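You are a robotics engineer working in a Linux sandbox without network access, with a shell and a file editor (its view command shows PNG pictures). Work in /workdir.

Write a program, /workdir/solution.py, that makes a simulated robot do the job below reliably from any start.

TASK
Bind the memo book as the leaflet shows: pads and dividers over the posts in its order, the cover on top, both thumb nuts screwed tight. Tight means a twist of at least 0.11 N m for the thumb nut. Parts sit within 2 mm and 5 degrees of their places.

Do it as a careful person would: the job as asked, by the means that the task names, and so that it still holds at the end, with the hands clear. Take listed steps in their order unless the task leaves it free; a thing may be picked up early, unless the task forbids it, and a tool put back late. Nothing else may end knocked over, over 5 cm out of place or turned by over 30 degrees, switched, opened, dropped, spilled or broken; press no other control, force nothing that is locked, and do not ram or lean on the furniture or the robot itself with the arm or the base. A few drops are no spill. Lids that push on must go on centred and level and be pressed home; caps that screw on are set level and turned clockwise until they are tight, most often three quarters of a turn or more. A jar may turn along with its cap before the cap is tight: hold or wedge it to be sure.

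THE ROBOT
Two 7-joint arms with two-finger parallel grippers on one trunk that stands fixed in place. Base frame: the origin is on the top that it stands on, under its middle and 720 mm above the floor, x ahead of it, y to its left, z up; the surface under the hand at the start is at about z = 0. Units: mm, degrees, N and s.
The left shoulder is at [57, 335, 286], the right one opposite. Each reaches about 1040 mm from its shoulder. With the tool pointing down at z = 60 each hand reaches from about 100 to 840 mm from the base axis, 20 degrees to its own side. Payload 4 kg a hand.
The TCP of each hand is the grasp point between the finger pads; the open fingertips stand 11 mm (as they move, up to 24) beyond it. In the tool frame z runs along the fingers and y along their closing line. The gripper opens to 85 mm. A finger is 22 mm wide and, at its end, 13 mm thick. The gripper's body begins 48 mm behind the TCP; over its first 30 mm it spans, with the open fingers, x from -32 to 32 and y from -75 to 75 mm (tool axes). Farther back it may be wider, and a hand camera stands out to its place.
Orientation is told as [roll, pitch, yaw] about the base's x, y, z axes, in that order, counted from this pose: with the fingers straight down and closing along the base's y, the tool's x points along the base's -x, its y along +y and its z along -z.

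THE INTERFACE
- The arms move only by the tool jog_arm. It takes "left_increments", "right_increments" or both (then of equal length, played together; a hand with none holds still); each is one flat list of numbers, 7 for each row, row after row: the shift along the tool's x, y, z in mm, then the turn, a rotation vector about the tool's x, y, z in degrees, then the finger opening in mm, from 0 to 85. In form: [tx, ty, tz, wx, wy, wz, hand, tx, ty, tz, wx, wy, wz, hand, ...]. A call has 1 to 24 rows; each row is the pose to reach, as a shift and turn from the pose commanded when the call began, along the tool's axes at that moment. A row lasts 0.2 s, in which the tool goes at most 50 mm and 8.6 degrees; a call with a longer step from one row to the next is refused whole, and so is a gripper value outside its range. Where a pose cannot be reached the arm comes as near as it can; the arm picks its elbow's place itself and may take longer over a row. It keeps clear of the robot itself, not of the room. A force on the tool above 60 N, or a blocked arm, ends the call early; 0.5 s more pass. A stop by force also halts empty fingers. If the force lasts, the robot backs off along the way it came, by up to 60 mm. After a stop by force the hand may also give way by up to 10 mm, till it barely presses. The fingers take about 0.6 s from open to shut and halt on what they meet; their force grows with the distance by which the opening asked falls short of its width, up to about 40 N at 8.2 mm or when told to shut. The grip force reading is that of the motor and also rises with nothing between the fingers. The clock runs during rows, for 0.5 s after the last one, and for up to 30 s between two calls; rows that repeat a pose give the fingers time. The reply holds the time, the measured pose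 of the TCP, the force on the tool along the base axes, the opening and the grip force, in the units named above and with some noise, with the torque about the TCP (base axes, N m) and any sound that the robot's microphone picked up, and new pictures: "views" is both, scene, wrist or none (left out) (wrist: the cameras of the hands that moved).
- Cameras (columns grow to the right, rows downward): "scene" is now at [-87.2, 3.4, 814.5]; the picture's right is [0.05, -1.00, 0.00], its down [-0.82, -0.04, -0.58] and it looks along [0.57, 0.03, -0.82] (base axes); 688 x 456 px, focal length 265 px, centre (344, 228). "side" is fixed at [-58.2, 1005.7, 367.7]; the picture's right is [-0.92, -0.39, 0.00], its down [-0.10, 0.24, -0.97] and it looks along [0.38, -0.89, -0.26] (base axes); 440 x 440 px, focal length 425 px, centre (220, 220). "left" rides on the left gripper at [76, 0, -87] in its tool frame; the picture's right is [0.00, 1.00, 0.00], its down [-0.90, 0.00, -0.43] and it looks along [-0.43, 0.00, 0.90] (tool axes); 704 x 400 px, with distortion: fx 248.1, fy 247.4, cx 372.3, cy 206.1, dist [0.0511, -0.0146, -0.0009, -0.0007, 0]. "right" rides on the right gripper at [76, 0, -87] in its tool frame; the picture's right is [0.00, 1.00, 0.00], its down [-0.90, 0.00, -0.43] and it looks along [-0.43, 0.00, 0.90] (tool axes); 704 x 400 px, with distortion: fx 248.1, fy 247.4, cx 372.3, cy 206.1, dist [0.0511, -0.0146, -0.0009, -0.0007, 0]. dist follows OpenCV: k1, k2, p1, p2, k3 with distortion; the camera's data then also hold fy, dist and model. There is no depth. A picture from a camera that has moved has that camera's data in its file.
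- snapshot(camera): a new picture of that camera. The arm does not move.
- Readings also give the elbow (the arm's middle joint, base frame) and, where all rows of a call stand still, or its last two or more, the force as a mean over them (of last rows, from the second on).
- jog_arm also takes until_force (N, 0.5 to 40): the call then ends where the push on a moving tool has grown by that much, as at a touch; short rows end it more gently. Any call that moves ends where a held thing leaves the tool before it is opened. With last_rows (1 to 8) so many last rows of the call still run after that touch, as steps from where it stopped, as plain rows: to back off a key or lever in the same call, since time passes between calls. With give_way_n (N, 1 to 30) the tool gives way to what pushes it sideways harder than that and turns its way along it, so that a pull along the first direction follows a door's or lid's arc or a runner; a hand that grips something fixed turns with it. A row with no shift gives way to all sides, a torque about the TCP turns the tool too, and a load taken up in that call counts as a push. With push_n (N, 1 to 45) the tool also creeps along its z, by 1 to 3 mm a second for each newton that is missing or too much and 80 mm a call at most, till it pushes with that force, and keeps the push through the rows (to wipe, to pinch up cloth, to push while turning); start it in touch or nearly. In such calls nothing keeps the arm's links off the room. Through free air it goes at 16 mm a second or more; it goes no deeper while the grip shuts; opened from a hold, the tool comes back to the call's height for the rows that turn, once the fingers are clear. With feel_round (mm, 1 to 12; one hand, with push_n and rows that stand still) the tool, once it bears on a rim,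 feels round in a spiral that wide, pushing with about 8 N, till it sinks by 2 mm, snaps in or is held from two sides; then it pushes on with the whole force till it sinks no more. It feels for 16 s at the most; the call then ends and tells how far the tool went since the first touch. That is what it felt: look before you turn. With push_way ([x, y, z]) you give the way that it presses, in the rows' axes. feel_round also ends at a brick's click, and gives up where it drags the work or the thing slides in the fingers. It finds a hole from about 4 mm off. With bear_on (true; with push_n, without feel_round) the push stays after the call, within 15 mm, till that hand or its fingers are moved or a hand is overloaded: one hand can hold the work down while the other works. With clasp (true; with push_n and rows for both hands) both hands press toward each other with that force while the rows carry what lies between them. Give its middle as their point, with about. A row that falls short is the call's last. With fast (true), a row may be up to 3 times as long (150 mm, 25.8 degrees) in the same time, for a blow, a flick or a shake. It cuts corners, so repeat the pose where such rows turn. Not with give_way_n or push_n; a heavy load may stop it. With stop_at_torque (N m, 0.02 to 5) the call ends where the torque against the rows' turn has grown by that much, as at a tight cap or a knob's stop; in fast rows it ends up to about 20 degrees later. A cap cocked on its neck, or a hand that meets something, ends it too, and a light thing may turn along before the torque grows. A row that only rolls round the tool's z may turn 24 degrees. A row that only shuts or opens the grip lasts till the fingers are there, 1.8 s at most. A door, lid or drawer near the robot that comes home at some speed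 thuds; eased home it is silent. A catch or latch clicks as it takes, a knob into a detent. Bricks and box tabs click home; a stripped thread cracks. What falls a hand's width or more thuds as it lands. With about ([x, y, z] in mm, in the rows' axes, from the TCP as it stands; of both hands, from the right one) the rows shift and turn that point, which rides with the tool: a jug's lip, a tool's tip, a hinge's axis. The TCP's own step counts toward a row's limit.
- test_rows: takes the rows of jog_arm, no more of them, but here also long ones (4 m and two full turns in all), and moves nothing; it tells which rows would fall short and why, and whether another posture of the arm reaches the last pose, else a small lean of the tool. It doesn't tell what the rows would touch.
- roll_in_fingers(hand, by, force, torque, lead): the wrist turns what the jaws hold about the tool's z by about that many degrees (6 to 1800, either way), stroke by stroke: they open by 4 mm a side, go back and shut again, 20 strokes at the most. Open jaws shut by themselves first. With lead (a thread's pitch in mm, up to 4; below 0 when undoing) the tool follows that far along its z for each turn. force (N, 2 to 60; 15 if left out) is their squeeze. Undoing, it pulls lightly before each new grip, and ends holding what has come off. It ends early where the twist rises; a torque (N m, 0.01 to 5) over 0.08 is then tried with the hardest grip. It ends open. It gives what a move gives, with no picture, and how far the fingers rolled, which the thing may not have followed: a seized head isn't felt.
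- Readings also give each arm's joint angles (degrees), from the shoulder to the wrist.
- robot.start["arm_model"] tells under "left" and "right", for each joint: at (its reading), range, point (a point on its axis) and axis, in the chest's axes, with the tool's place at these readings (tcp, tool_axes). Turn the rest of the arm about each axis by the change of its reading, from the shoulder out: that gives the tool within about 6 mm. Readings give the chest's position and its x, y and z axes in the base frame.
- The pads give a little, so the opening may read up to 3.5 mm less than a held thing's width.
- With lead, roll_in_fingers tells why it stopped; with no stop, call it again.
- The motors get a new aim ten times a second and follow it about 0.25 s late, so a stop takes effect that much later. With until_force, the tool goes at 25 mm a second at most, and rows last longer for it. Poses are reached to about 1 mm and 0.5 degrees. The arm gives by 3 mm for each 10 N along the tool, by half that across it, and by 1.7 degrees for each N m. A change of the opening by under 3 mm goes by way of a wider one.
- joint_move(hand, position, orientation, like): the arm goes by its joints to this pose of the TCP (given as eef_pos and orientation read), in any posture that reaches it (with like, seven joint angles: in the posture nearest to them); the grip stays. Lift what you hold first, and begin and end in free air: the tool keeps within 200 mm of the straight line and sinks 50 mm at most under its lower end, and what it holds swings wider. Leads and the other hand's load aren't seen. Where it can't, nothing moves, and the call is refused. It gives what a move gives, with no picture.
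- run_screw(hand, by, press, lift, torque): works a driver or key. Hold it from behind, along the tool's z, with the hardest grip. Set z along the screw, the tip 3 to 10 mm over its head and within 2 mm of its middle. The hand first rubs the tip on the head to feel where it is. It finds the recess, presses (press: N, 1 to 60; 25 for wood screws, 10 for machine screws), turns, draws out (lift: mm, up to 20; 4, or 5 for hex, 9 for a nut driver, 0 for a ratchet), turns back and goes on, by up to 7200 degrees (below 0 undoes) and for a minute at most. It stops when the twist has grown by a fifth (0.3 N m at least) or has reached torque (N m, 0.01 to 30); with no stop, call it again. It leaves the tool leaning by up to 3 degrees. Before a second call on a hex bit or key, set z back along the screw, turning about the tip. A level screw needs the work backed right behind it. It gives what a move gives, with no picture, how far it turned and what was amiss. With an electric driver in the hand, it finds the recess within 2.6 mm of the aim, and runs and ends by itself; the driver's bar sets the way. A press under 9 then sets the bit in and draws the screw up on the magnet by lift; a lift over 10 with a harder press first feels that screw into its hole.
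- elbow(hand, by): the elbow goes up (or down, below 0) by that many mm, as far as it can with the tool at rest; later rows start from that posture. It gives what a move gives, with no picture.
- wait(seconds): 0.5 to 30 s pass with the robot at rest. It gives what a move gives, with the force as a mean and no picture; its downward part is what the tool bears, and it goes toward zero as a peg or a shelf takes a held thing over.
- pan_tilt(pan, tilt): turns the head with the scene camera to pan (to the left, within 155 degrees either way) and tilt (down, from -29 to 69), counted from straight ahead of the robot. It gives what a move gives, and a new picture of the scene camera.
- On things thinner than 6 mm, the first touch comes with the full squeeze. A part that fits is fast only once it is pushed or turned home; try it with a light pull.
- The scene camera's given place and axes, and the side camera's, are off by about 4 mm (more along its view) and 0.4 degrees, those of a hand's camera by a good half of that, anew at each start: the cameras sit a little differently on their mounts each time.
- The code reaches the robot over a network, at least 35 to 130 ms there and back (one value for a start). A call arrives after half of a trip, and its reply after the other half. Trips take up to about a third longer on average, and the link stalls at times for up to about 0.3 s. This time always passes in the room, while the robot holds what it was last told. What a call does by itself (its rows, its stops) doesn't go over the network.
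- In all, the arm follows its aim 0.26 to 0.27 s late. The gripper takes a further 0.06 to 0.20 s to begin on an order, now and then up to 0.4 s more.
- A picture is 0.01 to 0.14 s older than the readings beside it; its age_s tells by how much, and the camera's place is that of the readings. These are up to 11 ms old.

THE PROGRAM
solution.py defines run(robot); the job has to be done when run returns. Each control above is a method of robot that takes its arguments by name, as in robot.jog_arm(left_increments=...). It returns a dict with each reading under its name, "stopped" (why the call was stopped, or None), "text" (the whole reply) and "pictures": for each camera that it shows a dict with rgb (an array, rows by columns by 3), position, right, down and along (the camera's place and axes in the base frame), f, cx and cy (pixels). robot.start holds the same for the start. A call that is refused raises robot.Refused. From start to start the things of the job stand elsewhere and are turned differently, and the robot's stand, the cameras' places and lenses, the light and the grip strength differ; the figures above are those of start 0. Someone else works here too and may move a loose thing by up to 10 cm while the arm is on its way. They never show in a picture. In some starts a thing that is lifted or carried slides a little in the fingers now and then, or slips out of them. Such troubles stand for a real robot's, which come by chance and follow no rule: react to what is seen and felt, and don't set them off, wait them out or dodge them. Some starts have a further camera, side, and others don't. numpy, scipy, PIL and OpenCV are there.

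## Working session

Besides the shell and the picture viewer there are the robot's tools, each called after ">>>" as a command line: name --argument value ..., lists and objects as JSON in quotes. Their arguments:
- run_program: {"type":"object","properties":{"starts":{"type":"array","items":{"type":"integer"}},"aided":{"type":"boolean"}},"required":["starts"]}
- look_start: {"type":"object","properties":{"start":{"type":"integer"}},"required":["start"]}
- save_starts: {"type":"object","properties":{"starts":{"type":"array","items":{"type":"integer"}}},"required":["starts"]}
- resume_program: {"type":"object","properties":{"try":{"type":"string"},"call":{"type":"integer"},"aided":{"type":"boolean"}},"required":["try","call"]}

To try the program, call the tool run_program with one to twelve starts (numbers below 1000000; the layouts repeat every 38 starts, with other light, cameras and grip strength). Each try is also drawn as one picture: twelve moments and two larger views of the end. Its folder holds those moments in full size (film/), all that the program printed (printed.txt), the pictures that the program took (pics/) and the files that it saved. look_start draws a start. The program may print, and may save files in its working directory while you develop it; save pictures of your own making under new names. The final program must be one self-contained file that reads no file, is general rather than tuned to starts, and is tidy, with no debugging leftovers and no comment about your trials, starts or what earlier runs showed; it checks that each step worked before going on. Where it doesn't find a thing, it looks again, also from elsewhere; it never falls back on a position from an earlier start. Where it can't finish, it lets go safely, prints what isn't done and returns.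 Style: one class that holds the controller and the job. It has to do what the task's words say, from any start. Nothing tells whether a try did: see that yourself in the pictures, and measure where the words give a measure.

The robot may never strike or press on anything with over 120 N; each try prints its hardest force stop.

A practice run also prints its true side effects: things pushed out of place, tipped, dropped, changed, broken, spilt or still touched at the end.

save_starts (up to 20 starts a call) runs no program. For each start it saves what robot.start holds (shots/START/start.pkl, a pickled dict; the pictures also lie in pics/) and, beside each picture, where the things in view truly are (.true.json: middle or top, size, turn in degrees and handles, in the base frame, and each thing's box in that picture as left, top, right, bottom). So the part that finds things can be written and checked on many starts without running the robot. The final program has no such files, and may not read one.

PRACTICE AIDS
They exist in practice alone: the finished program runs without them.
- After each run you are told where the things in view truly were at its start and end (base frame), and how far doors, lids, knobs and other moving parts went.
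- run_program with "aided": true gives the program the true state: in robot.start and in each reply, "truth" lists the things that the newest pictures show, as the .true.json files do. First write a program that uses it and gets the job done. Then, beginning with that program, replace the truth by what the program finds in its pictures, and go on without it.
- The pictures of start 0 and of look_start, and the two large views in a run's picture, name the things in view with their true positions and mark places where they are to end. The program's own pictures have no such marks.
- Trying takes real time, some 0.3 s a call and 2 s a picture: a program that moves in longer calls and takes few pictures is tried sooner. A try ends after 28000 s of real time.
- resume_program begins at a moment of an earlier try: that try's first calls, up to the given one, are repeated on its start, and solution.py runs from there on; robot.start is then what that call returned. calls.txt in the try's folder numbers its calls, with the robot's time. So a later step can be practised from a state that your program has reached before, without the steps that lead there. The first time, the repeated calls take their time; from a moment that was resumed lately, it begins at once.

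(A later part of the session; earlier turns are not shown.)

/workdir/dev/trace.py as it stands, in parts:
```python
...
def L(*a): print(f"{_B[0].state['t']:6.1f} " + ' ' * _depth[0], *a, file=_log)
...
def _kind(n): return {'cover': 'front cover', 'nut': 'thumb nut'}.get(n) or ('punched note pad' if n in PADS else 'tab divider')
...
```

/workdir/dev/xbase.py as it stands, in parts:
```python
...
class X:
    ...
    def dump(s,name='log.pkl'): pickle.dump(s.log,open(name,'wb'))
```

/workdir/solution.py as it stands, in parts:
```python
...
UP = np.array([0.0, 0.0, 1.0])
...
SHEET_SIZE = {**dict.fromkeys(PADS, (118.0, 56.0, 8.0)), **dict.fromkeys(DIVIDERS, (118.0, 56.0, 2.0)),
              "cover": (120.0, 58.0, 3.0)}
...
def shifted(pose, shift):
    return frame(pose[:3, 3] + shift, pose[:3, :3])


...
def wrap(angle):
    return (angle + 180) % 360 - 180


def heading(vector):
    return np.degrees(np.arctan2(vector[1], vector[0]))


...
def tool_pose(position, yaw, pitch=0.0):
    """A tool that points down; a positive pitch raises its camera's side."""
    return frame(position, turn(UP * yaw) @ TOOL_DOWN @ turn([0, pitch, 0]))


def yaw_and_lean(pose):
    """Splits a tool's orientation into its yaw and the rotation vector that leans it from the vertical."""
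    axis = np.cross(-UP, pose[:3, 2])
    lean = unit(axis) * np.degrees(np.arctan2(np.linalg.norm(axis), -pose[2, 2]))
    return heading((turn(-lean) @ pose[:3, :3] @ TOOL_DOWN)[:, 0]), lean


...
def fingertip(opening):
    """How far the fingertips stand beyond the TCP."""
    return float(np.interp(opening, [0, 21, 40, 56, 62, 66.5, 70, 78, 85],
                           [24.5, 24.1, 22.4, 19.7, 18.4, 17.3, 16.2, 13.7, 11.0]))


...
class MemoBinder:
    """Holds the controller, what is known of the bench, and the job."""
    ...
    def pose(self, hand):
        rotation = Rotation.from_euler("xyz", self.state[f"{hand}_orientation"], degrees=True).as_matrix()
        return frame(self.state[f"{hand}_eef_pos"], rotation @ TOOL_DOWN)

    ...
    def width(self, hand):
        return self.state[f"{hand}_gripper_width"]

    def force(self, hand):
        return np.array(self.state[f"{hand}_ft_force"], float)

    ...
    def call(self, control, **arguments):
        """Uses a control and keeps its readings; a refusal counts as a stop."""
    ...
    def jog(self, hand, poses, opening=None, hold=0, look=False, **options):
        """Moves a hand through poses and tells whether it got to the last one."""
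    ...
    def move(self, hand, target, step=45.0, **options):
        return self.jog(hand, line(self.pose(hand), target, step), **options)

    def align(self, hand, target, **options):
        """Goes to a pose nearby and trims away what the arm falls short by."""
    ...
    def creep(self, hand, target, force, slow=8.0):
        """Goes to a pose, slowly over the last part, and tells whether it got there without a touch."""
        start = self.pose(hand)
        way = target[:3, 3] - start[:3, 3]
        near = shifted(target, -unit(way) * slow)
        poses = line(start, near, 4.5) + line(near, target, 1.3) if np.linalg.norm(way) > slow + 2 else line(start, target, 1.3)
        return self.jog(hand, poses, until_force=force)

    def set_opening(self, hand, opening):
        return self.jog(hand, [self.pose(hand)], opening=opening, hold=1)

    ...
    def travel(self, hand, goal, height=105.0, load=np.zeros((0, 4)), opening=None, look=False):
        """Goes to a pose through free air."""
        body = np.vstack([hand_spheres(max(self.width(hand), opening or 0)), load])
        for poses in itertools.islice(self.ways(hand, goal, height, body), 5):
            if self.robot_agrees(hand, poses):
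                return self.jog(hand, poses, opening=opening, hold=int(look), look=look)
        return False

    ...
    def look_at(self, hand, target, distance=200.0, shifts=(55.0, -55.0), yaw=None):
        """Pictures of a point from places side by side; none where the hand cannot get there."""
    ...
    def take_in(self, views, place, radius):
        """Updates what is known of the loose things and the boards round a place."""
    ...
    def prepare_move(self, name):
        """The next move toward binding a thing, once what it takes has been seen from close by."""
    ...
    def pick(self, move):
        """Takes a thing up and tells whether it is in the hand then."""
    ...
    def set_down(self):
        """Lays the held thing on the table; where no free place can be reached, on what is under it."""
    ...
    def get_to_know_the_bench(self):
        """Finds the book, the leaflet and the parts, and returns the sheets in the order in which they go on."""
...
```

View /workdir/v/cov.png

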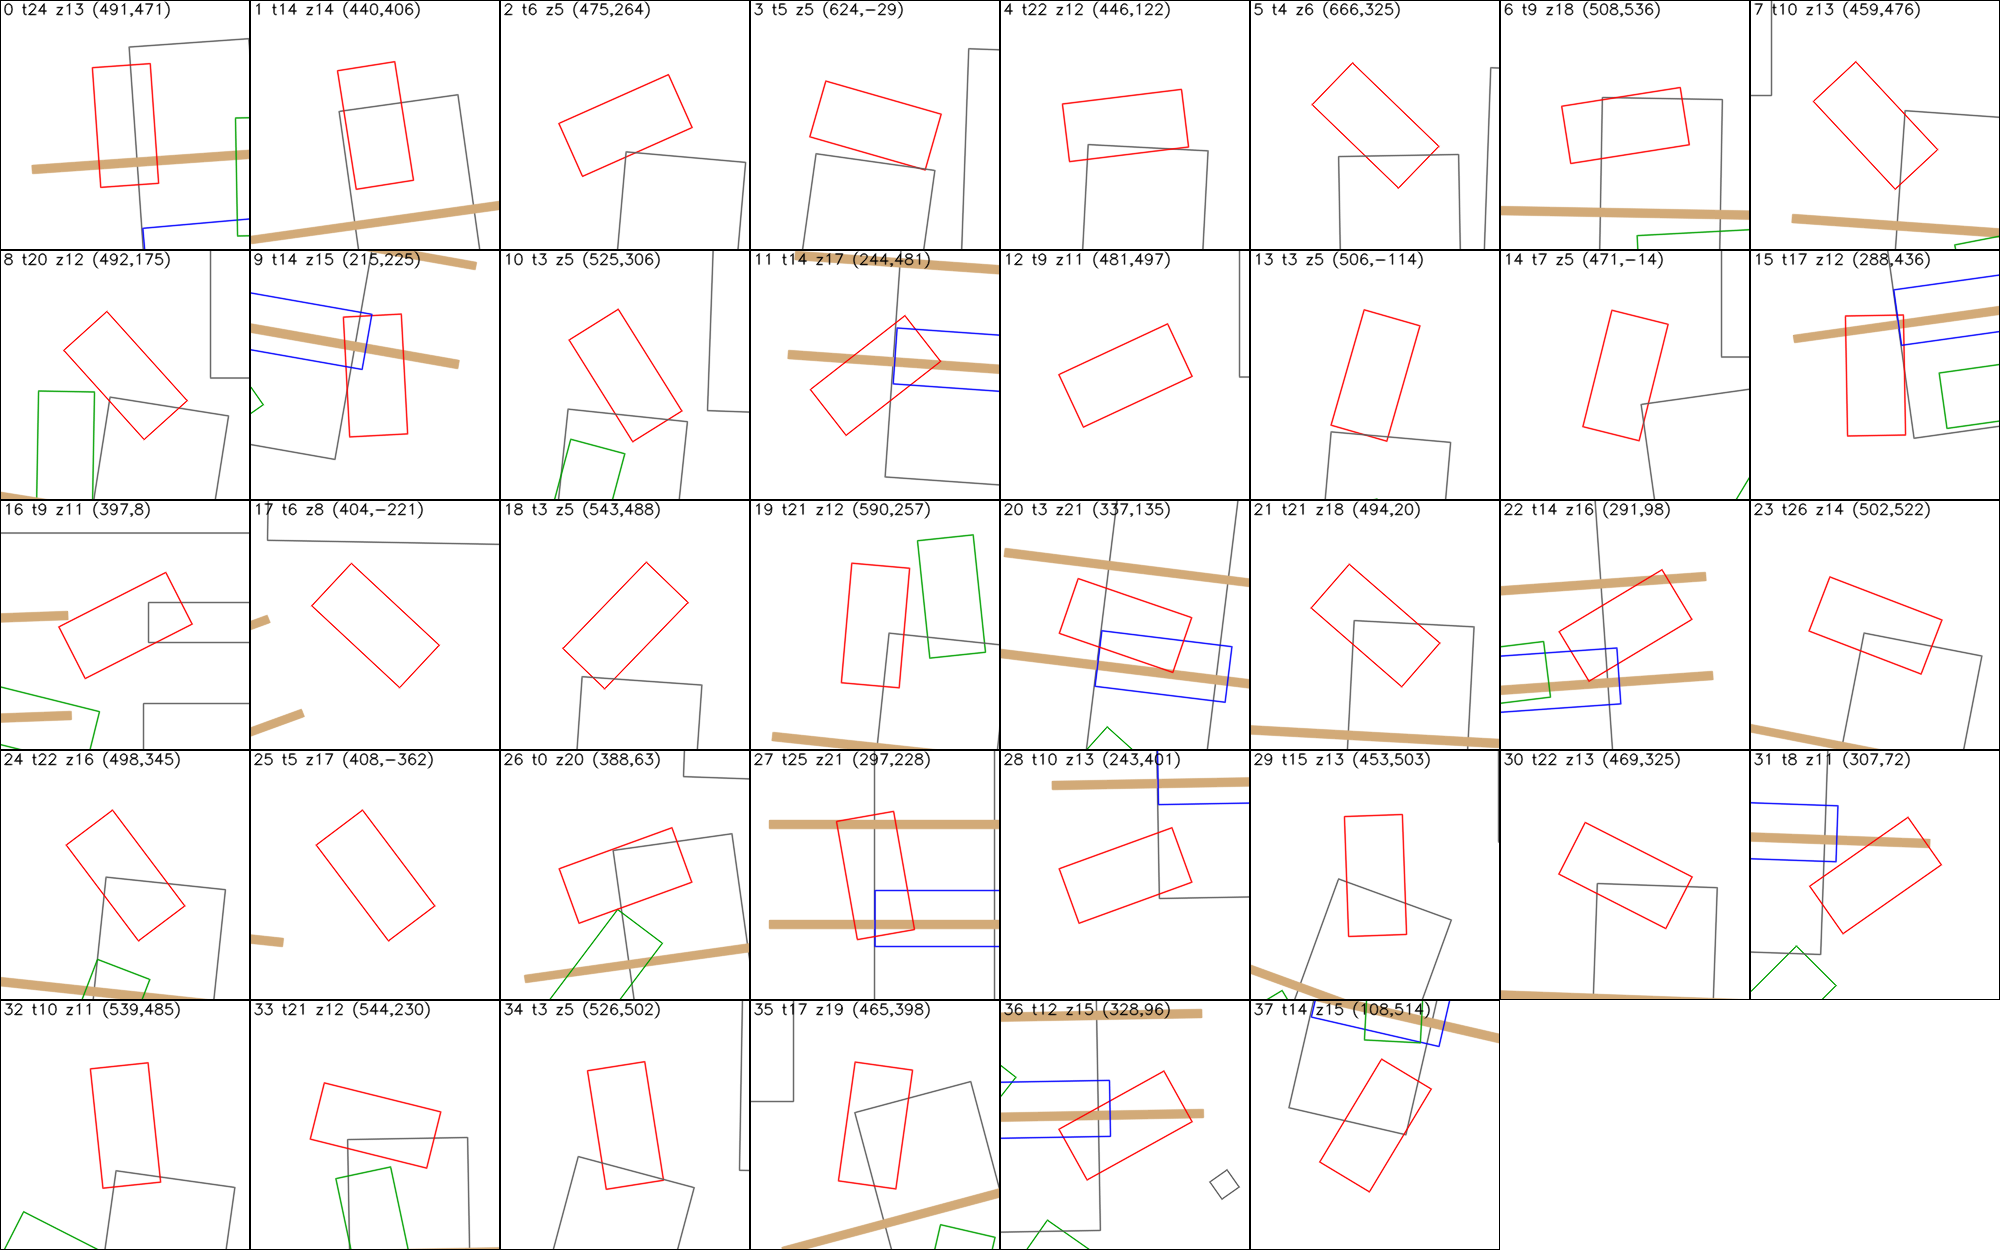

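```bash
cd /workdir; mkdir -p dev/exp; cat > dev/x.sh <<'E'
#!/bin/bash
cd /workdir; cat dev/parts/*.py dev/trace.py dev/exp/base.py dev/exp/$1.py > solution.py; python -m py_compile solution.py
E
chmod +x dev/x.sh
cat > dev/exp/base.py <<'E'

def true_of(b, name, near):
    c = [t for t in _truth.get('now', []) if t['name'] == _kind(name)]
    return min(c, key=lambda t: np.linalg.norm(np.array(t['centre']) - near)) if c else None
def run(robot):
    t0 = time.time(); b = _B[0] = MemoBinder(robot)
    try: experiment(b)
    except Exception: L(traceback.format_exc()); print(traceback.format_exc()[-600:])
    finally:
        L(f"END real {time.time() - t0:.0f} cpu {time.process_time():.0f} pics {len(_views)}")
        pickle.dump((_views, _worlds), open('trace.pkl', 'wb'))
E
cat > dev/exp/flat.py <<'E'

def experiment(b):
    b.get_to_know_the_bench()
    name = 'cover' if b.book[1, 3] < -100 else 'orange'
    for _ in range(4):
        m = b.prepare_move(name)
        if b.pick(m):
            b.set_down()
            if m.thing.name == name: break
    W, H = SHEET_SIZE[name][1:]
    hand = b.active
    out = open('res.txt', 'w', buffering=1)
    for mode, press, squeeze in [('plain', 3, 3), ('plain', 3, 9), ('plain', 8, 3), ('plain', 8, 9), ('plain', 0, 3), ('push', 2, 3), ('push', 2, 9), ('push', 5, 4), ('plain', 15, 5), ('plain', 3, 5), ('plain', -2, 3), ('plain', 3, 1.5)]:
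        th = b.sheets[name]
        v = b.look_at(hand, th.pose[:3, 3], 200, (55, -55)); b.take_in(v, th.pose[:3, 3], 160); th = b.sheets[name]
        yaw = heading(th.pose[:3, 0]); now = yaw_and_lean(b.pose(hand))[0]
        yaw = yaw if abs(wrap(yaw - now)) < 90 else yaw + 180
        o = W + 8
        tool = tool_pose((*th.pose[:2, 3], fingertip(o)), yaw)
        b.travel(hand, shifted(tool, UP * 40), 0, opening=o); b.align(hand, shifted(tool, UP * 8))
        b.creep(hand, shifted(tool, -UP * 4), 3, 12); b.call('wait', seconds=0.6)
        zc, fc = b.pose(hand)[2, 3], b.force(hand)[2]; z0 = zc + 0.3 * fc
        if mode == 'plain':
            b.move(hand, shifted(b.pose(hand), UP * (z0 + fingertip(W) - fingertip(o) - 0.3 * press - zc)), hold=1)
            b.set_opening(hand, W - squeeze)
        else:
            b.jog(hand, [b.pose(hand)], opening=W - squeeze, hold=4, push_n=press)
        r = f"{mode} p{press} s{squeeze} z0-tip {z0 - fingertip(o):.1f} closed w{b.width(hand)} g{b.state[hand + '_gripper_force']} z-tip {b.pose(hand)[2,3] - fingertip(b.width(hand)):.1f} F{b.force(hand)}"
        p = b.pose(hand); b.move(hand, shifted(p, UP * 30), 6, hold=1, look=True)
        t = true_of(b, name, p[:3, 3])
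        r += f" | up w{b.width(hand)} true {t['foot_top_z']} t{t['tilt']} tip {b.pose(hand)[2,3] - fingertip(b.width(hand)):.1f}"
        if t['centre'][2] > 15:
            b.move(hand, shifted(b.pose(hand), [0, 0, 40]), 40); b.move(hand, shifted(b.pose(hand), [0, 0, -60]), 30)
            b.jog(hand, [b.pose(hand)], opening=W - 9, hold=2, look=True); t = true_of(b, name, p[:3, 3])
            r += f" | hard w{b.width(hand)} true {t['foot_top_z']} tip {b.pose(hand)[2,3] - fingertip(b.width(hand)):.1f}"
        b.move(hand, shifted(p, UP * 1.5), 5); b.set_opening(hand, W + 10); b.move(hand, shifted(p, UP * 40), 10)
        print(r, file=out)
E
dev/x.sh flat
```

```text
(no output)
```

>>> run_program --starts '[13,4]' --aided true

```text
start 13: the program ran to its end; ended at 428 s after 304 calls; force stops 0; side effects: none; picture: runs/011_start13/film.png
truly, at the start (base frame, mm): punched note pad middle [341.0, -65.0, 22.0], turned 104.0 degrees; tab divider middle [237.0, -117.0, 19.0], turned -95.0 degrees; punched note pad middle [159.0, -747.0, 24.0], turned 90.0 degrees; tab divider middle [339.0, -725.0, 19.0], turned -102.0 degrees; punched note pad middle [84.0, -111.0, 4.0], turned 82.0 degrees; tab divider middle [169.0, -690.0, 19.0], turned -102.0 degrees; punched note pad middle [349.0, -747.0, 24.0], turned -85.0 degrees; front cover middle [506.0, -114.0, 5.0], turned -16.0 degrees; thumb nut middle [200.0, -360.0, 8.0], turned -144.0 degrees; thumb nut middle [320.0, -554.0, 8.0], turned 172.0 degrees; page rest middle [298.0, -710.0, 9.0], turned -102.0 degrees; page rest middle [280.0, -115.0, 9.0], turned -95.0 degrees; pen end knob middle [300.0, 125.0, 19.0], turned -90.0 degrees; beehive bead middle [250.0, 125.0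, 22.0], turned -90.0 degrees; round bead middle [350.0, 175.0, 19.0], turned -90.0 degrees; bead board middle [300.0, 150.0, 10.0], turned -90.0 degrees
truly, at the end (base frame, mm): punched note pad middle [341.0, -65.0, 22.0], turned 104.0 degrees; tab divider middle [237.0, -117.0, 19.0], turned -95.0 degrees; punched note pad middle [159.0, -747.0, 24.0], turned 90.0 degrees; tab divider middle [339.0, -725.0, 19.0], turned -102.0 degrees; punched note pad middle [84.0, -111.0, 4.0], turned 82.0 degrees; tab divider middle [169.0, -690.0, 19.0], turned -102.0 degrees; punched note pad middle [349.0, -747.0, 24.0], turned -85.0 degrees; front cover middle [389.0, -263.0, 2.0], turned -14.0 degrees; thumb nut middle [200.0, -360.0, 8.0], turned -144.0 degrees; thumb nut middle [320.0, -554.0, 8.0], turned 172.0 degrees; nut board middle [400.0, -420.0, 8.0], turned -90.0 degrees; back cover middle [290.0, -420.0, 31.0], turned -90.0 degrees; page rest middle [280.0, -115.0, 9.0], turned -95.0 degrees; beadable pen middle [380.0, 339.0, 24.0], turned 90.0 degrees; beadable pen middle [430.0, 339.0, 24.0], turned 90.0 degrees; pen display block middle [280.0, 340.0, 24.0], turned -90.0 degrees

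start 4: the program ran to its end; ended at 481 s after 313 calls; force stops 0; side effects: none; picture: runs/011_start4/film.png
truly, at the start (base frame, mm): punched note pad middle [153.0, -70.0, 4.0], turned 153.0 degrees; tab divider middle [215.0, 103.0, 19.0], turned -93.0 degrees; punched note pad middle [241.0, -400.0, 4.0], turned -178.0 degrees; tab divider middle [400.0, -551.0, 19.0], turned -98.0 degrees; punched note pad middle [54.0, 144.0, 8.0], turned 129.0 degrees; tab divider middle [228.0, -525.0, 19.0], turned -98.0 degrees; punched note pad middle [393.0, -356.0, 4.0], turned 46.0 degrees; front cover middle [446.0, 122.0, 12.0], turned -83.0 degrees; thumb nut middle [192.0, -162.0, 8.0], turned -97.0 degrees; thumb nut middle [289.0, -101.0, 8.0], turned 51.0 degrees; page rest middle [358.0, -538.0, 9.0], turned -98.0 degrees; page rest middle [259.0, 108.0, 9.0], turned -93.0 degrees; nut board middle [400.0, -220.0, 8.0], turned -90.0 degrees; back cover middle [290.0, -220.0, 31.0], turned -90.0 degrees; leaflet middle [607.0, -220.0, 118.0], turned -90.0 degrees; pen end knob middle [300.0, 325.0, 19.0], turned -90.0 degrees
truly, at the end (base frame, mm): punched note pad middle [153.0, -70.0, 4.0], turned 153.0 degrees; tab divider middle [236.0, 104.0, 19.0], turned -93.0 degrees; punched note pad middle [241.0, -400.0, 4.0], turned -178.0 degrees; tab divider middle [400.0, -551.0, 19.0], turned -98.0 degrees; punched note pad middle [62.0, 147.0, 7.0], turned 133.0 degrees; tab divider middle [228.0, -525.0, 19.0], turned -98.0 degrees; punched note pad middle [393.0, -356.0, 4.0], turned 46.0 degrees; front cover middle [483.0, 123.0, 2.0], turned -89.0 degrees; thumb nut middle [192.0, -162.0, 8.0], turned -97.0 degrees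; thumb nut middle [289.0, -101.0, 8.0], turned 51.0 degrees; page rest middle [286.0, 108.0, 9.0], turned -93.0 degrees; pen end knob middle [300.0, 325.0, 19.0], turned -90.0 degrees; bead pattern card middle [584.0, 390.0, 128.0], turned -90.0 degrees; round bead middle [350.0, 375.0, 19.0], turned -90.0 degrees; page rest middle [358.0, -538.0, 9.0], turned -98.0 degrees; bead board middle [300.0, 350.0, 10.0], turned -90.0 degrees
```

```bash
cd /workdir; cat runs/011_start13/res.txt; echo; cat runs/011_start4/res.txt; grep -n -i "pick\|reach_down\|END\|!" runs/011_start13/log.txt | cut -c1-200 | head -40; grep -n -i "pick\|reach_down\|END\|!" runs/011_start4/log.txt | cut -c1-200 | head -40
```

```text
plain p3 s3 z0-tip -0.1 closed w57.5 g6.8 z-tip 0.1 F[-0.5 -1.   3. ] | up w57.5 true [29.0, 32.0] t0 tip 28.9 | hard w57.5 true [8.0, 13.0] tip 9.4
plain p3 s9 z0-tip 0.4 closed w58.1 g21.8 z-tip 0.3 F[-0.4 -0.4  3. ] | up w58.1 true [29.0, 32.0] t0 tip 28.9 | hard w58.1 true [9.0, 12.0] tip 9.4
plain p8 s3 z0-tip 0.1 closed w58.0 g6.1 z-tip 0.2 F[-0.3 -1.1  7. ] | up w58.0 true [28.0, 31.0] t0 tip 28.4 | hard w58.0 true [7.0, 11.0] tip 7.9
plain p8 s9 z0-tip 0.3 closed w58.3 g21.8 z-tip 0.2 F[1.  0.8 6. ] | up w58.3 true [27.0, 31.0] t0 tip 27.8 | hard w58.3 true [8.0, 11.0] tip 8.2
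plain p0 s3 z0-tip -0.1 closed w57.9 g6.3 z-tip 0.4 F[0.2 0.1 0.5] | up w57.9 true [30.0, 33.0] t0 tip 29.7 | hard w57.9 true [9.0, 13.0] tip 8.9
push p2 s3 z0-tip 0.4 closed w57.9 g6.4 z-tip 0.3 F[-0.6 -0.4  0.3] | up w57.9 true [30.0, 33.0] t0 tip 29.8 | hard w57.9 true [10.0, 13.0] tip 10.0
push p2 s9 z0-tip -0.0 closed w58.1 g21.3 z-tip 0.4 F[-0.2 -0.9  0.3] | up w58.1 true [30.0, 33.0] t0 tip 29.9 | hard w58.1 true [9.0, 12.0] tip 9.3
push p5 s4 z0-tip 0.2 closed w58.1 g10.6 z-tip 0.1 F[ 1.  -0.2  5.3] | up w58.1 true [27.0, 30.0] t0 tip 27.3 | hard w58.1 true [7.0, 11.0] tip 8.1
plain p15 s5 z0-tip 0.3 closed w58.2 g13.7 z-tip 0.1 F[-1.6  0.1 11.2] | up w58.2 true [25.0, 28.0] t0 tip 25.7 | hard w58.2 true [5.0, 8.0] tip 5.1
plain p3 s5 z0-tip 0.2 closed w58.1 g13.2 z-tip 0.3 F[ 1.  -2.4  2.5] | up w58.1 true [30.0, 33.0] t0 tip 30.0 | hard w58.1 true [9.0, 12.0] tip 9.0
plain p-2 s3 z0-tip 0.1 closed w58.1 g6.9 z-tip 0.2 F[-0.1  0.3 -1.5] | up w58.1 true [31.0, 34.0] t0 tip 30.9 | hard w58.1 true [11.0, 14.0] tip 10.9
plain p3 s1.5 z0-tip 0.5 closed w58.0 g2.7 z-tip 0.5 F[-0.2  0.2  3.2] | up w58.0 true [29.0, 32.0] t0 tip 29.5 | hard w58.0 true [9.0, 12.0] tip 9.5

plain p3 s3 z0-tip 5.4 closed w55.9 g1.9 z-tip 5.6 F[-2.4  0.   4.1] | up w55.4 true [0.0, 9.0] t6 tip 34.3
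plain p3 s9 z0-tip 5.9 closed w49.9 g1.2 z-tip 6.1 F[0.6 0.3 4.4] | up w49.0 true [0.0, 9.0] t6 tip 33.6
plain p8 s3 z0-tip 5.9 closed w56.5 g3.5 z-tip 5.8 F[-4.   0.5  9.3] | up w55.6 true [0.0, 9.0] t6 tip 32.1
plain p8 s9 z0-tip 5.6 closed w49.7 g0.9 z-tip 6.0 F[ 0.4 -1.8  7. ] | up w49.1 true [0.0, 9.0] t6 tip 30.8
plain p0 s3 z0-tip 5.7 closed w55.4 g1.3 z-tip 5.7 F[-0.7 -0.4  3.1] | up w55.1 true [0.0, 9.0] t6 tip 35.8
push p2 s3 z0-tip 5.5 closed w55.6 g0.4 z-tip 5.9 F[-0.4 -0.7  0.7] | up w55.3 true [0.0, 9.0] t6 tip 35.4
push p2 s9 z0-tip 6.0 closed w49.6 g0.7 z-tip 6.2 F[ 0.  -0.9  2.6] | up w49.5 true [0.0, 3.0] t0 tip 35.1
push p5 s4 z0-tip 5.7 closed w54.5 g0.9 z-tip 6.2 F[ 0.2 -0.5  5.2] | up w54.5 true [0.0, 3.0] t0 tip 33.2
plain p15 s5 z0-tip 5.6 closed w53.8 g5.3 z-tip 5.4 F[-5.6  1.5 11.4] | up w52.7 true [0.0, 3.0] t0 tip 30.2
plain p3 s5 z0-tip 5.9 closed w53.2 g2.4 z-tip 6.0 F[-3.8 -0.7  4.6] | up w52.8 true [0.0, 3.0] t0 tip 34.0
plain p-2 s3 z0-tip 6.5 closed w54.9 g0.1 z-tip 6.4 F[ 0.9 -1.   0.1] | up w54.9 true [0.0, 3.0] t0 tip 36.6
plain p3 s1.5 z0-tip 5.8 closed w57.5 g0.8 z-tip 6.0 F[-0.1  0.8  3. ] | up w56.8 true [0.0, 3.0] t0 tip 34.9
9: 102.3  pick move[cover(505.6,-113.8,4.6 y-16 t2.9) s0.94 book=True ['r0.7', 'r1.1', 'l1.8', 'l1.8']]
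12: 108.7   reach_down grasp[r<525.5,-119.3,20.4 y164 t3> c0.7 u20 p-0 r-0 o71 b4.2 rm0.0/3.3]
14: 116.8   =reach_down -> True <525.0,-118.5,19.1 y164 t3> F[ 0.2  0.2 -0.1] w71.2
18: 122.2  =pick -> True 
68: 428.2  END real 633 cpu 42 pics 47
9: 110.1  pick move[cover(446.2,121.6,11.5 y-83 t21.5) s0.87 book=True ['l8.9', 'l9.4', 'r9.5', 'r9.6']]
12: 118.2   reach_down grasp[l<446.8,125.7,23.2 y-83 t6> c8.7 u-4 p0 r16 o70 b1.5 rm0.0/2.6]
14: 126.6   =reach_down -> True <447.1,124.6,22.1 y-83 t6> F[-0.2 -0.4  0.2] w70.4
17: 131.8  =pick -> False 
23: 149.6  pick move[cover(450.9,122.1,10.7 y-84 t19.8) s0.81 book=True []]
24: 149.6  =pick -> False 
28: 165.9  pick move[cover(450.9,122.0,11.4 y-84 t20.0) s0.88 book=True ['l8.4', 'l8.9', 'r9.0', 'r9.1']]
31: 173.7   reach_down grasp[l<452.7,114.1,23.0 y-84 t5> c8.2 u8 p-0 r15 o70 b1.7 rm0.0/2.7]
33: 182.2   =reach_down -> True <452.8,114.3,21.2 y-84 t5> F[ 0.2  0.6 -0.2] w70.5
36: 188.9  =pick -> False 
40: 192.6  pick move[cover(454.5,122.3,10.6 y-84 t18.2) s0.88 book=True ['l4.7', 'l5.1', 'r8.8', 'r8.8']]
43: 198.7   reach_down grasp[l<459.9,82.5,22.8 y-84 t4> c10.5 u40 p-0 r14 o70 b1.6 rm0.0/3.2]
45: 207.2   =reach_down -> True <459.8,82.6,21.7 y-84 t4> F[ 0.  -0.3  1. ] w70.4
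48: 213.1  =pick -> False 
94: 481.1  END real 670 cpu 55 pics 56
```

```bash
cd /workdir; cat dev/parts/d_fit.py
```

```text
def hand_mask(view):
    """Pixels that the camera's own hand does not hide."""
    free = np.full(view.rgb.shape[:2], 255, np.uint8)
    if view.opening is not None:
        half, tip = view.opening / 2, fingertip(view.opening)
        for sign in (-1, 1):
            finger = grid((-11.5, 11.5), (half, half + 10), (tip + 0.5, tip - 40))
            links = grid((-20, 20), (half - 2, half + 24), (tip - 40, tip - 46))
            knuckle = grid((-22, 22), (25, 75), (-48,))
            for part in (finger, np.vstack([finger[1::2], links]), np.vstack([links, knuckle])):
                corners = project(view, apply(view.tool, part * [1, sign, 1]))
                cv2.fillConvexPoly(free, cv2.convexHull(corners.round().astype(np.int32)), 0)
        free[-26:] = 0
    return cv2.erode(free, np.ones((5, 5), np.uint8), borderValue=0)


def tint_of(colours):
    """Colours without their brightness: red against blue, and green against both."""
    red, green, blue = np.moveaxis(np.log(np.asarray(colours, np.float32) + 8), -1, 0)
    return np.stack([0.707 * (red - blue), 0.816 * (green - (red + blue) / 2)], -1)


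def prepare(view):
    """Adds what the searches need to a view: slopes, colours against the grey of the table, and the hand's mask."""
    view.image = cv2.GaussianBlur(view.rgb.astype(np.float32), (0, 0), 0.5)
    view.slopes = [cv2.Sobel(view.image, cv2.CV_32F, *order, scale=1 / 8) for order in ((1, 0), (0, 1))]
    view.free, view.likeness = hand_mask(view), {}
    tint, light = tint_of(view.image), np.log(view.image.max(-1) + 8)
    rows, columns = np.mgrid[0:light.shape[0]:6, 0:light.shape[1]:6]
    usable = view.free[::6, ::6] > 0
    near = usable & (np.abs(on_level(view, np.dstack([columns, rows]), 0)[..., 0] - 230) < 240)
    usable = near if near.sum() > 300 else usable
    tints, lights, grey = tint[::6, ::6][usable], light[::6, ::6][usable], np.zeros(2)
    for spread in (0.2, 0.1, 0.05, 0.03, 0.03):
        weights = np.exp(-((tints - grey) ** 2).sum(1) / 2 / spread ** 2) * np.where(lights < 5.47, 1, 0.1) + 1e-12
        grey = weights @ tints / weights.sum()
    view.tint = tint - grey.astype(np.float32)
    view.light = light - np.float32(np.average(lights, weights=weights))
    return view


def ramp(value, low, high):
    return np.clip((value - low) / (high - low), 0, 1)


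def colour_match(tint, light, name):
    hue, spread, weakest, strongest, darkest, lightest = COLOURS[name]
    cosine, sine = float(np.cos(np.radians(hue))), float(np.sin(np.radians(hue)))
    along, aside = tint[..., 0] * cosine + tint[..., 1] * sine, np.abs(tint[..., 1] * cosine - tint[..., 0] * sine)
    return (ramp(along, 0.6 * weakest, 1.4 * weakest) * ramp(along, 1.15 * strongest, 0.9 * strongest)
            * ramp(along * float(np.tan(np.radians(spread))) - aside, -0.03, 0.0)
            * ramp(light, darkest - 0.1, darkest + 0.1) * ramp(light, lightest + 0.1, lightest - 0.1))


def likeness(view, name):
    """How much each pixel looks like a material; 'pad' is any pad's colour, also where it is bleached to white."""
    if name not in view.likeness:
        if name == "pad":
            white = ramp(view.light, 0.1, 0.28) * ramp(np.linalg.norm(view.tint, axis=-1), 0.2, 0.1)
            match = np.max([white] + [colour_match(view.tint, view.light, pad) for pad in PADS], axis=0)
        else:
            match = colour_match(view.tint, view.light, name)
        pattern = np.ones((9, 9) if name == "cover" else (1, 1), np.uint8)
        view.likeness[name] = cv2.morphologyEx(match.astype(np.float32), cv2.MORPH_CLOSE, pattern)
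    return view.likeness[name]


# ------------------------------------------------------------------------------------------------ fitting outlines
# An outline is an array of points on edges. A row holds the place, the normals of the two faces that meet there and
# a kind: the upper or lower rim of a slab, a hole or print in its face, or an edge that shows only as a silhouette.

UPPER, LOWER, MARK, SILHOUETTE = range(4)


def edge_rows(places, first, second, kind):
    return np.hstack([*np.broadcast_arrays(places, first, second), np.full((len(places), 1), kind)])


def circle(count, phase=0.0):
    angles = (np.arange(count) + phase) * 2 * np.pi / count
    return np.c_[np.cos(angles), np.sin(angles), np.zeros(count)]


def slab_outline(size, centre=(0, 0, 0), spacing=5.0):
    half, parts = np.array(size) / 2, []
    for axis, sign in itertools.product((0, 1), (-1, 1)):
        outward, along = np.eye(3)[axis] * sign, np.eye(3)[1 - axis]
        places = centre + outward * half + np.outer(np.linspace(-1, 1, int(size[1 - axis] / spacing)) * (half[1 - axis] - 3), along)
        parts += [edge_rows(places + UP * half, UP, outward, UPPER), edge_rows(places - UP * half, -UP, outward, LOWER)]
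    return np.vstack(parts)


def turned_outline(profile, centre=(0, 0, 0), spacing=4.0):
    """The silhouette of an upright round thing, from the radii and heights of its side, lowest first."""
    radii, heights = np.array(profile, float).T
    slopes = [np.arctan2(r0 - r1, z1 - z0) for r0, r1, z0, z1 in zip(radii, radii[1:], heights, heights[1:])]
    faces, parts = [-np.pi / 2, *slopes, np.pi / 2], []

    def normals(slope, phase=0.0):
        return circle(24, phase) * np.cos(slope) + UP * np.sin(slope)

    for index, (radius, z) in enumerate(profile):
        parts.append(edge_rows(centre + circle(24) * radius + UP * z, normals(faces[index]), normals(faces[index + 1]), SILHOUETTE))
        for level in np.arange(z + 1, heights[index + 1] - 0.9, spacing) if index < len(slopes) else []:
            places = centre + circle(24) * np.interp(level, heights, radii) + UP * level
            parts.append(edge_rows(places, normals(slopes[index], -0.5), normals(slopes[index], 0.5), SILHOUETTE))
    return np.vstack(parts)


def sheet_outline(name):
    """A sheet's rim and holes, with a divider's tab or the cover's label."""
    length, _, height = SHEET_SIZE[name]
    parts = [slab_outline(SHEET_SIZE[name])]
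    if name in DIVIDERS:
        tab = slab_outline((13, 18, height), (length / 2 + 6.5, TAB_PLACE[name], 0), 3.5)
        parts = [parts[0][(parts[0][:, 6] < 0.5) | (np.abs(parts[0][:, 1] - TAB_PLACE[name]) > 10)], tab[tab[:, 6] > -0.5]]
    if name == "cover":
        label = slab_outline((57, 24, height), (0, -8.5, 0))[:, :9]
        parts.append(edge_rows(*np.hsplit(label[label[:, 5] > 0], 3), MARK))
    holes = [edge_rows(np.r_[hole, height / 2] + circle(10) * HOLE_RADIUS, UP, -circle(10), MARK) for hole in HOLES]
    return np.vstack(parts + holes)


def post_outline(lowest):
    """Both posts in the book's frame, as far as they stand above a height."""
    top = POST_TOP - BOOK_FACE
    profile = [(POST_RADIUS, min(lowest + 3, top - 7)), (POST_RADIUS, top - 6), (TIP_RADIUS, top)]
    return np.vstack([turned_outline(profile, np.r_[hole, 0], 3.0)[24:] for hole in HOLES])


SHEET_OUTLINES = {name: sheet_outline(name) for name in SHEET_SIZE}
NUT_OUTLINE = turned_outline([(NUT_RADIUS, -7.5), (NUT_RADIUS, 5.3), (8.7, 7.5)], spacing=2.5)
BACK_COVER = slab_outline((120, 58, 0))
HALF_TURN = frame(rotation=turn(UP * 180))


def is_hidden(view, points, solids):
    """Whether boxes stand between the camera and points."""
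    hidden = np.zeros(points.shape[:-1], bool)
    for pose, half in solids:
        eye, ends = (apply(inverse(pose), p) for p in (camera_pose(view)[:3, 3], points))
        reach = 1 / np.where(ends == eye, 1e-9, ends - eye)
        first, second = (-half - [1, 1, 0] - eye) * reach, (half + [1, 1, 0] - eye) * reach
        enter, leave = np.minimum(first, second).max(-1), np.maximum(first, second).min(-1)
        hidden |= (enter < leave) & (enter < 0.998) & (leave > 0)
    return hidden


def find_edges(view, outline, pose, reach, material=None, cover=()):
    """Looks across the visible edges of an outline for steps in the picture."""
    to_eye = apply(inverse(pose), camera_pose(view)[:3, 3]) - outline[:, :3]
    first, second = ((to_eye * outline[:, part]).sum(1) > 0 for part in (slice(3, 6), slice(6, 9)))
    edges = outline[np.where(outline[:, 9] == SILHOUETTE, first != second, first | second)]
    points, kind, tangent = edges[:, :3], edges[:, 9], unit(np.cross(edges[:, 3:6], edges[:, 6:9]))
    outward = edges[:, 6:9] + edges[:, 3:6] * (kind == SILHOUETTE)[:, None]
    pixels, beside, beyond = project(view, apply(pose, [points, points + tangent, points + outward]))
    along = unit(beside - pixels)
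    across = along[:, ::-1] * [1, -1]
    across *= np.sign(((beyond - pixels) * across).sum(1))[:, None]
    offsets = np.arange(-reach, reach + 0.1, 0.5 if reach < 7 else 1.0)
    track = pixels[:, None] + offsets[:, None] * across[:, None]
    slopes = np.stack([sample(slope, track) for slope in view.slopes], -1)
    step, slant = (np.linalg.norm((slopes * way[:, None, None]).sum(-1), axis=-1) for way in (across, along))
    peak = step >= ndimage.maximum_filter1d(step, 3, axis=1, mode="constant", cval=1e9)
    strength = np.maximum(step - slant - 1.0, 0)
    weights = peak * strength / (strength + 7) * (sample(view.free, track, False) > 0)
    if material:
        inside, outside = (sample(likeness(view, material), track + shift * across[:, None]) for shift in (-2.5, 2.5))
        fitting = 0.1 + 0.9 * inside * (1 - 0.65 * outside)
        weights *= np.choose(kind.astype(int)[:, None], [fitting, *np.maximum(fitting, [0.35 * (1 - outside), 1 + 0 * inside, 0.5 * (1 - outside)])])
    weights[(kind == MARK)[:, None] & (np.abs(offsets) > 4)] = 0
    seen = (sample(view.free, pixels[:, None], False)[:, 0] > 0) & ~is_hidden(view, apply(pose, points), cover)
    return SimpleNamespace(view=view, points=points[seen], pixels=pixels[seen], across=across[seen], offsets=offsets,
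                           weights=weights[seen], kind=kind[seen], in_view=seen.mean() if len(seen) else 0.0)


def settle(found, jacobian, leeway, gone):
    """The step that lays an outline on the steps found beside it, trusting near ones more and more."""
    weights, offsets = np.vstack([edges.weights for edges in found]), found[0].offsets
    step, stiffness = np.zeros(len(leeway)), 1 / np.maximum(leeway, 1e-3) ** 2
    for spread in np.geomspace(offsets[-1] / 2, offsets[-1] / 5, 6):
        shares = weights * np.exp(-((offsets - (jacobian @ step)[:, None]) / spread) ** 2 / 2)
        total = shares.sum(1) + 1e-9
        trusted = jacobian.T * (total / (total + 0.15)) / spread ** 2
        step = np.linalg.solve(trusted @ jacobian + np.diag(stiffness), trusted @ (shares @ offsets / total) - stiffness * gone)
    return step


NUDGES = np.array([step_pose(step) for step in np.eye(6) * 0.05])


def slopes_of(edges, poses, cameras=None):
    """How far the edges move across themselves per unit of each nudge of the thing or of the camera."""
    moved = [project(edges.view, apply(pose, edges.points), camera) for pose, camera in zip(poses, cameras or [None] * 6)]
    return ((np.array(moved) - edges.pixels) * edges.across).sum(-1).T / 0.05


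def step_between(start, pose):
    gone = inverse(start) @ pose
    return np.r_[gone[:3, 3], turn_vector(gone[:3, :3])]


def fit_outline(views, outline, pose, leeway, reaches, material=None, cover=()):
    """Moves a pose till the outline lies on edges in all views; leeway is the expected error of its six values."""
    start = pose
    for reach in reaches:
        found = [find_edges(view, outline, pose, reach, material, cover) for view in views]
        jacobian = np.vstack([slopes_of(edges, pose @ NUDGES) for edges in found])
        pose = pose @ step_pose(settle(found, jacobian, np.array(leeway, float), step_between(start, pose)))
    return pose


def fit_mount(views, outline, pose, mount, leeway, reaches, cover):
    """Like fit_outline for the back cover, but also finds how the camera truly sits on its hand."""
    start, stated = pose, mount
    for view in views:
        view.mount = mount
    for reach in reaches:
        found = [find_edges(view, outline, pose, reach, "crimson", cover) for view in views]
        jacobian = np.vstack([np.hstack([slopes_of(edges, pose @ NUDGES),
                                         slopes_of(edges, [pose] * 6, list(camera_pose(edges.view) @ NUDGES))]) for edges in found])
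        step = settle(found, jacobian, np.r_[leeway, 2, 2, 4, 0.2, 0.2, 0.2], np.r_[step_between(start, pose), step_between(stated, mount)])
        pose, mount = pose @ step_pose(step[:6]), mount @ step_pose(step[6:])
        for view in views:
            view.mount = mount
    return pose, mount


def support(views, outline, pose, material=None, cover=()):
    """The shares of an outline's rim and of its marks that lie on edges, and how many times it is in view."""
    found = [find_edges(view, outline, pose, 2.5, material, cover) for view in views]
    hit = np.concatenate([np.minimum((edges.weights * np.exp(-(edges.offsets / 1.3) ** 4)).max(1, initial=0) / 0.25, 1)
                          for edges in found])
    marks = np.concatenate([edges.kind for edges in found]) == MARK
    return SimpleNamespace(rim=hit[~marks].sum() / ((~marks).sum() + 5), marks=hit[marks].sum() / (marks.sum() + 2),
                           in_view=sum(edges.in_view for edges in found))
```

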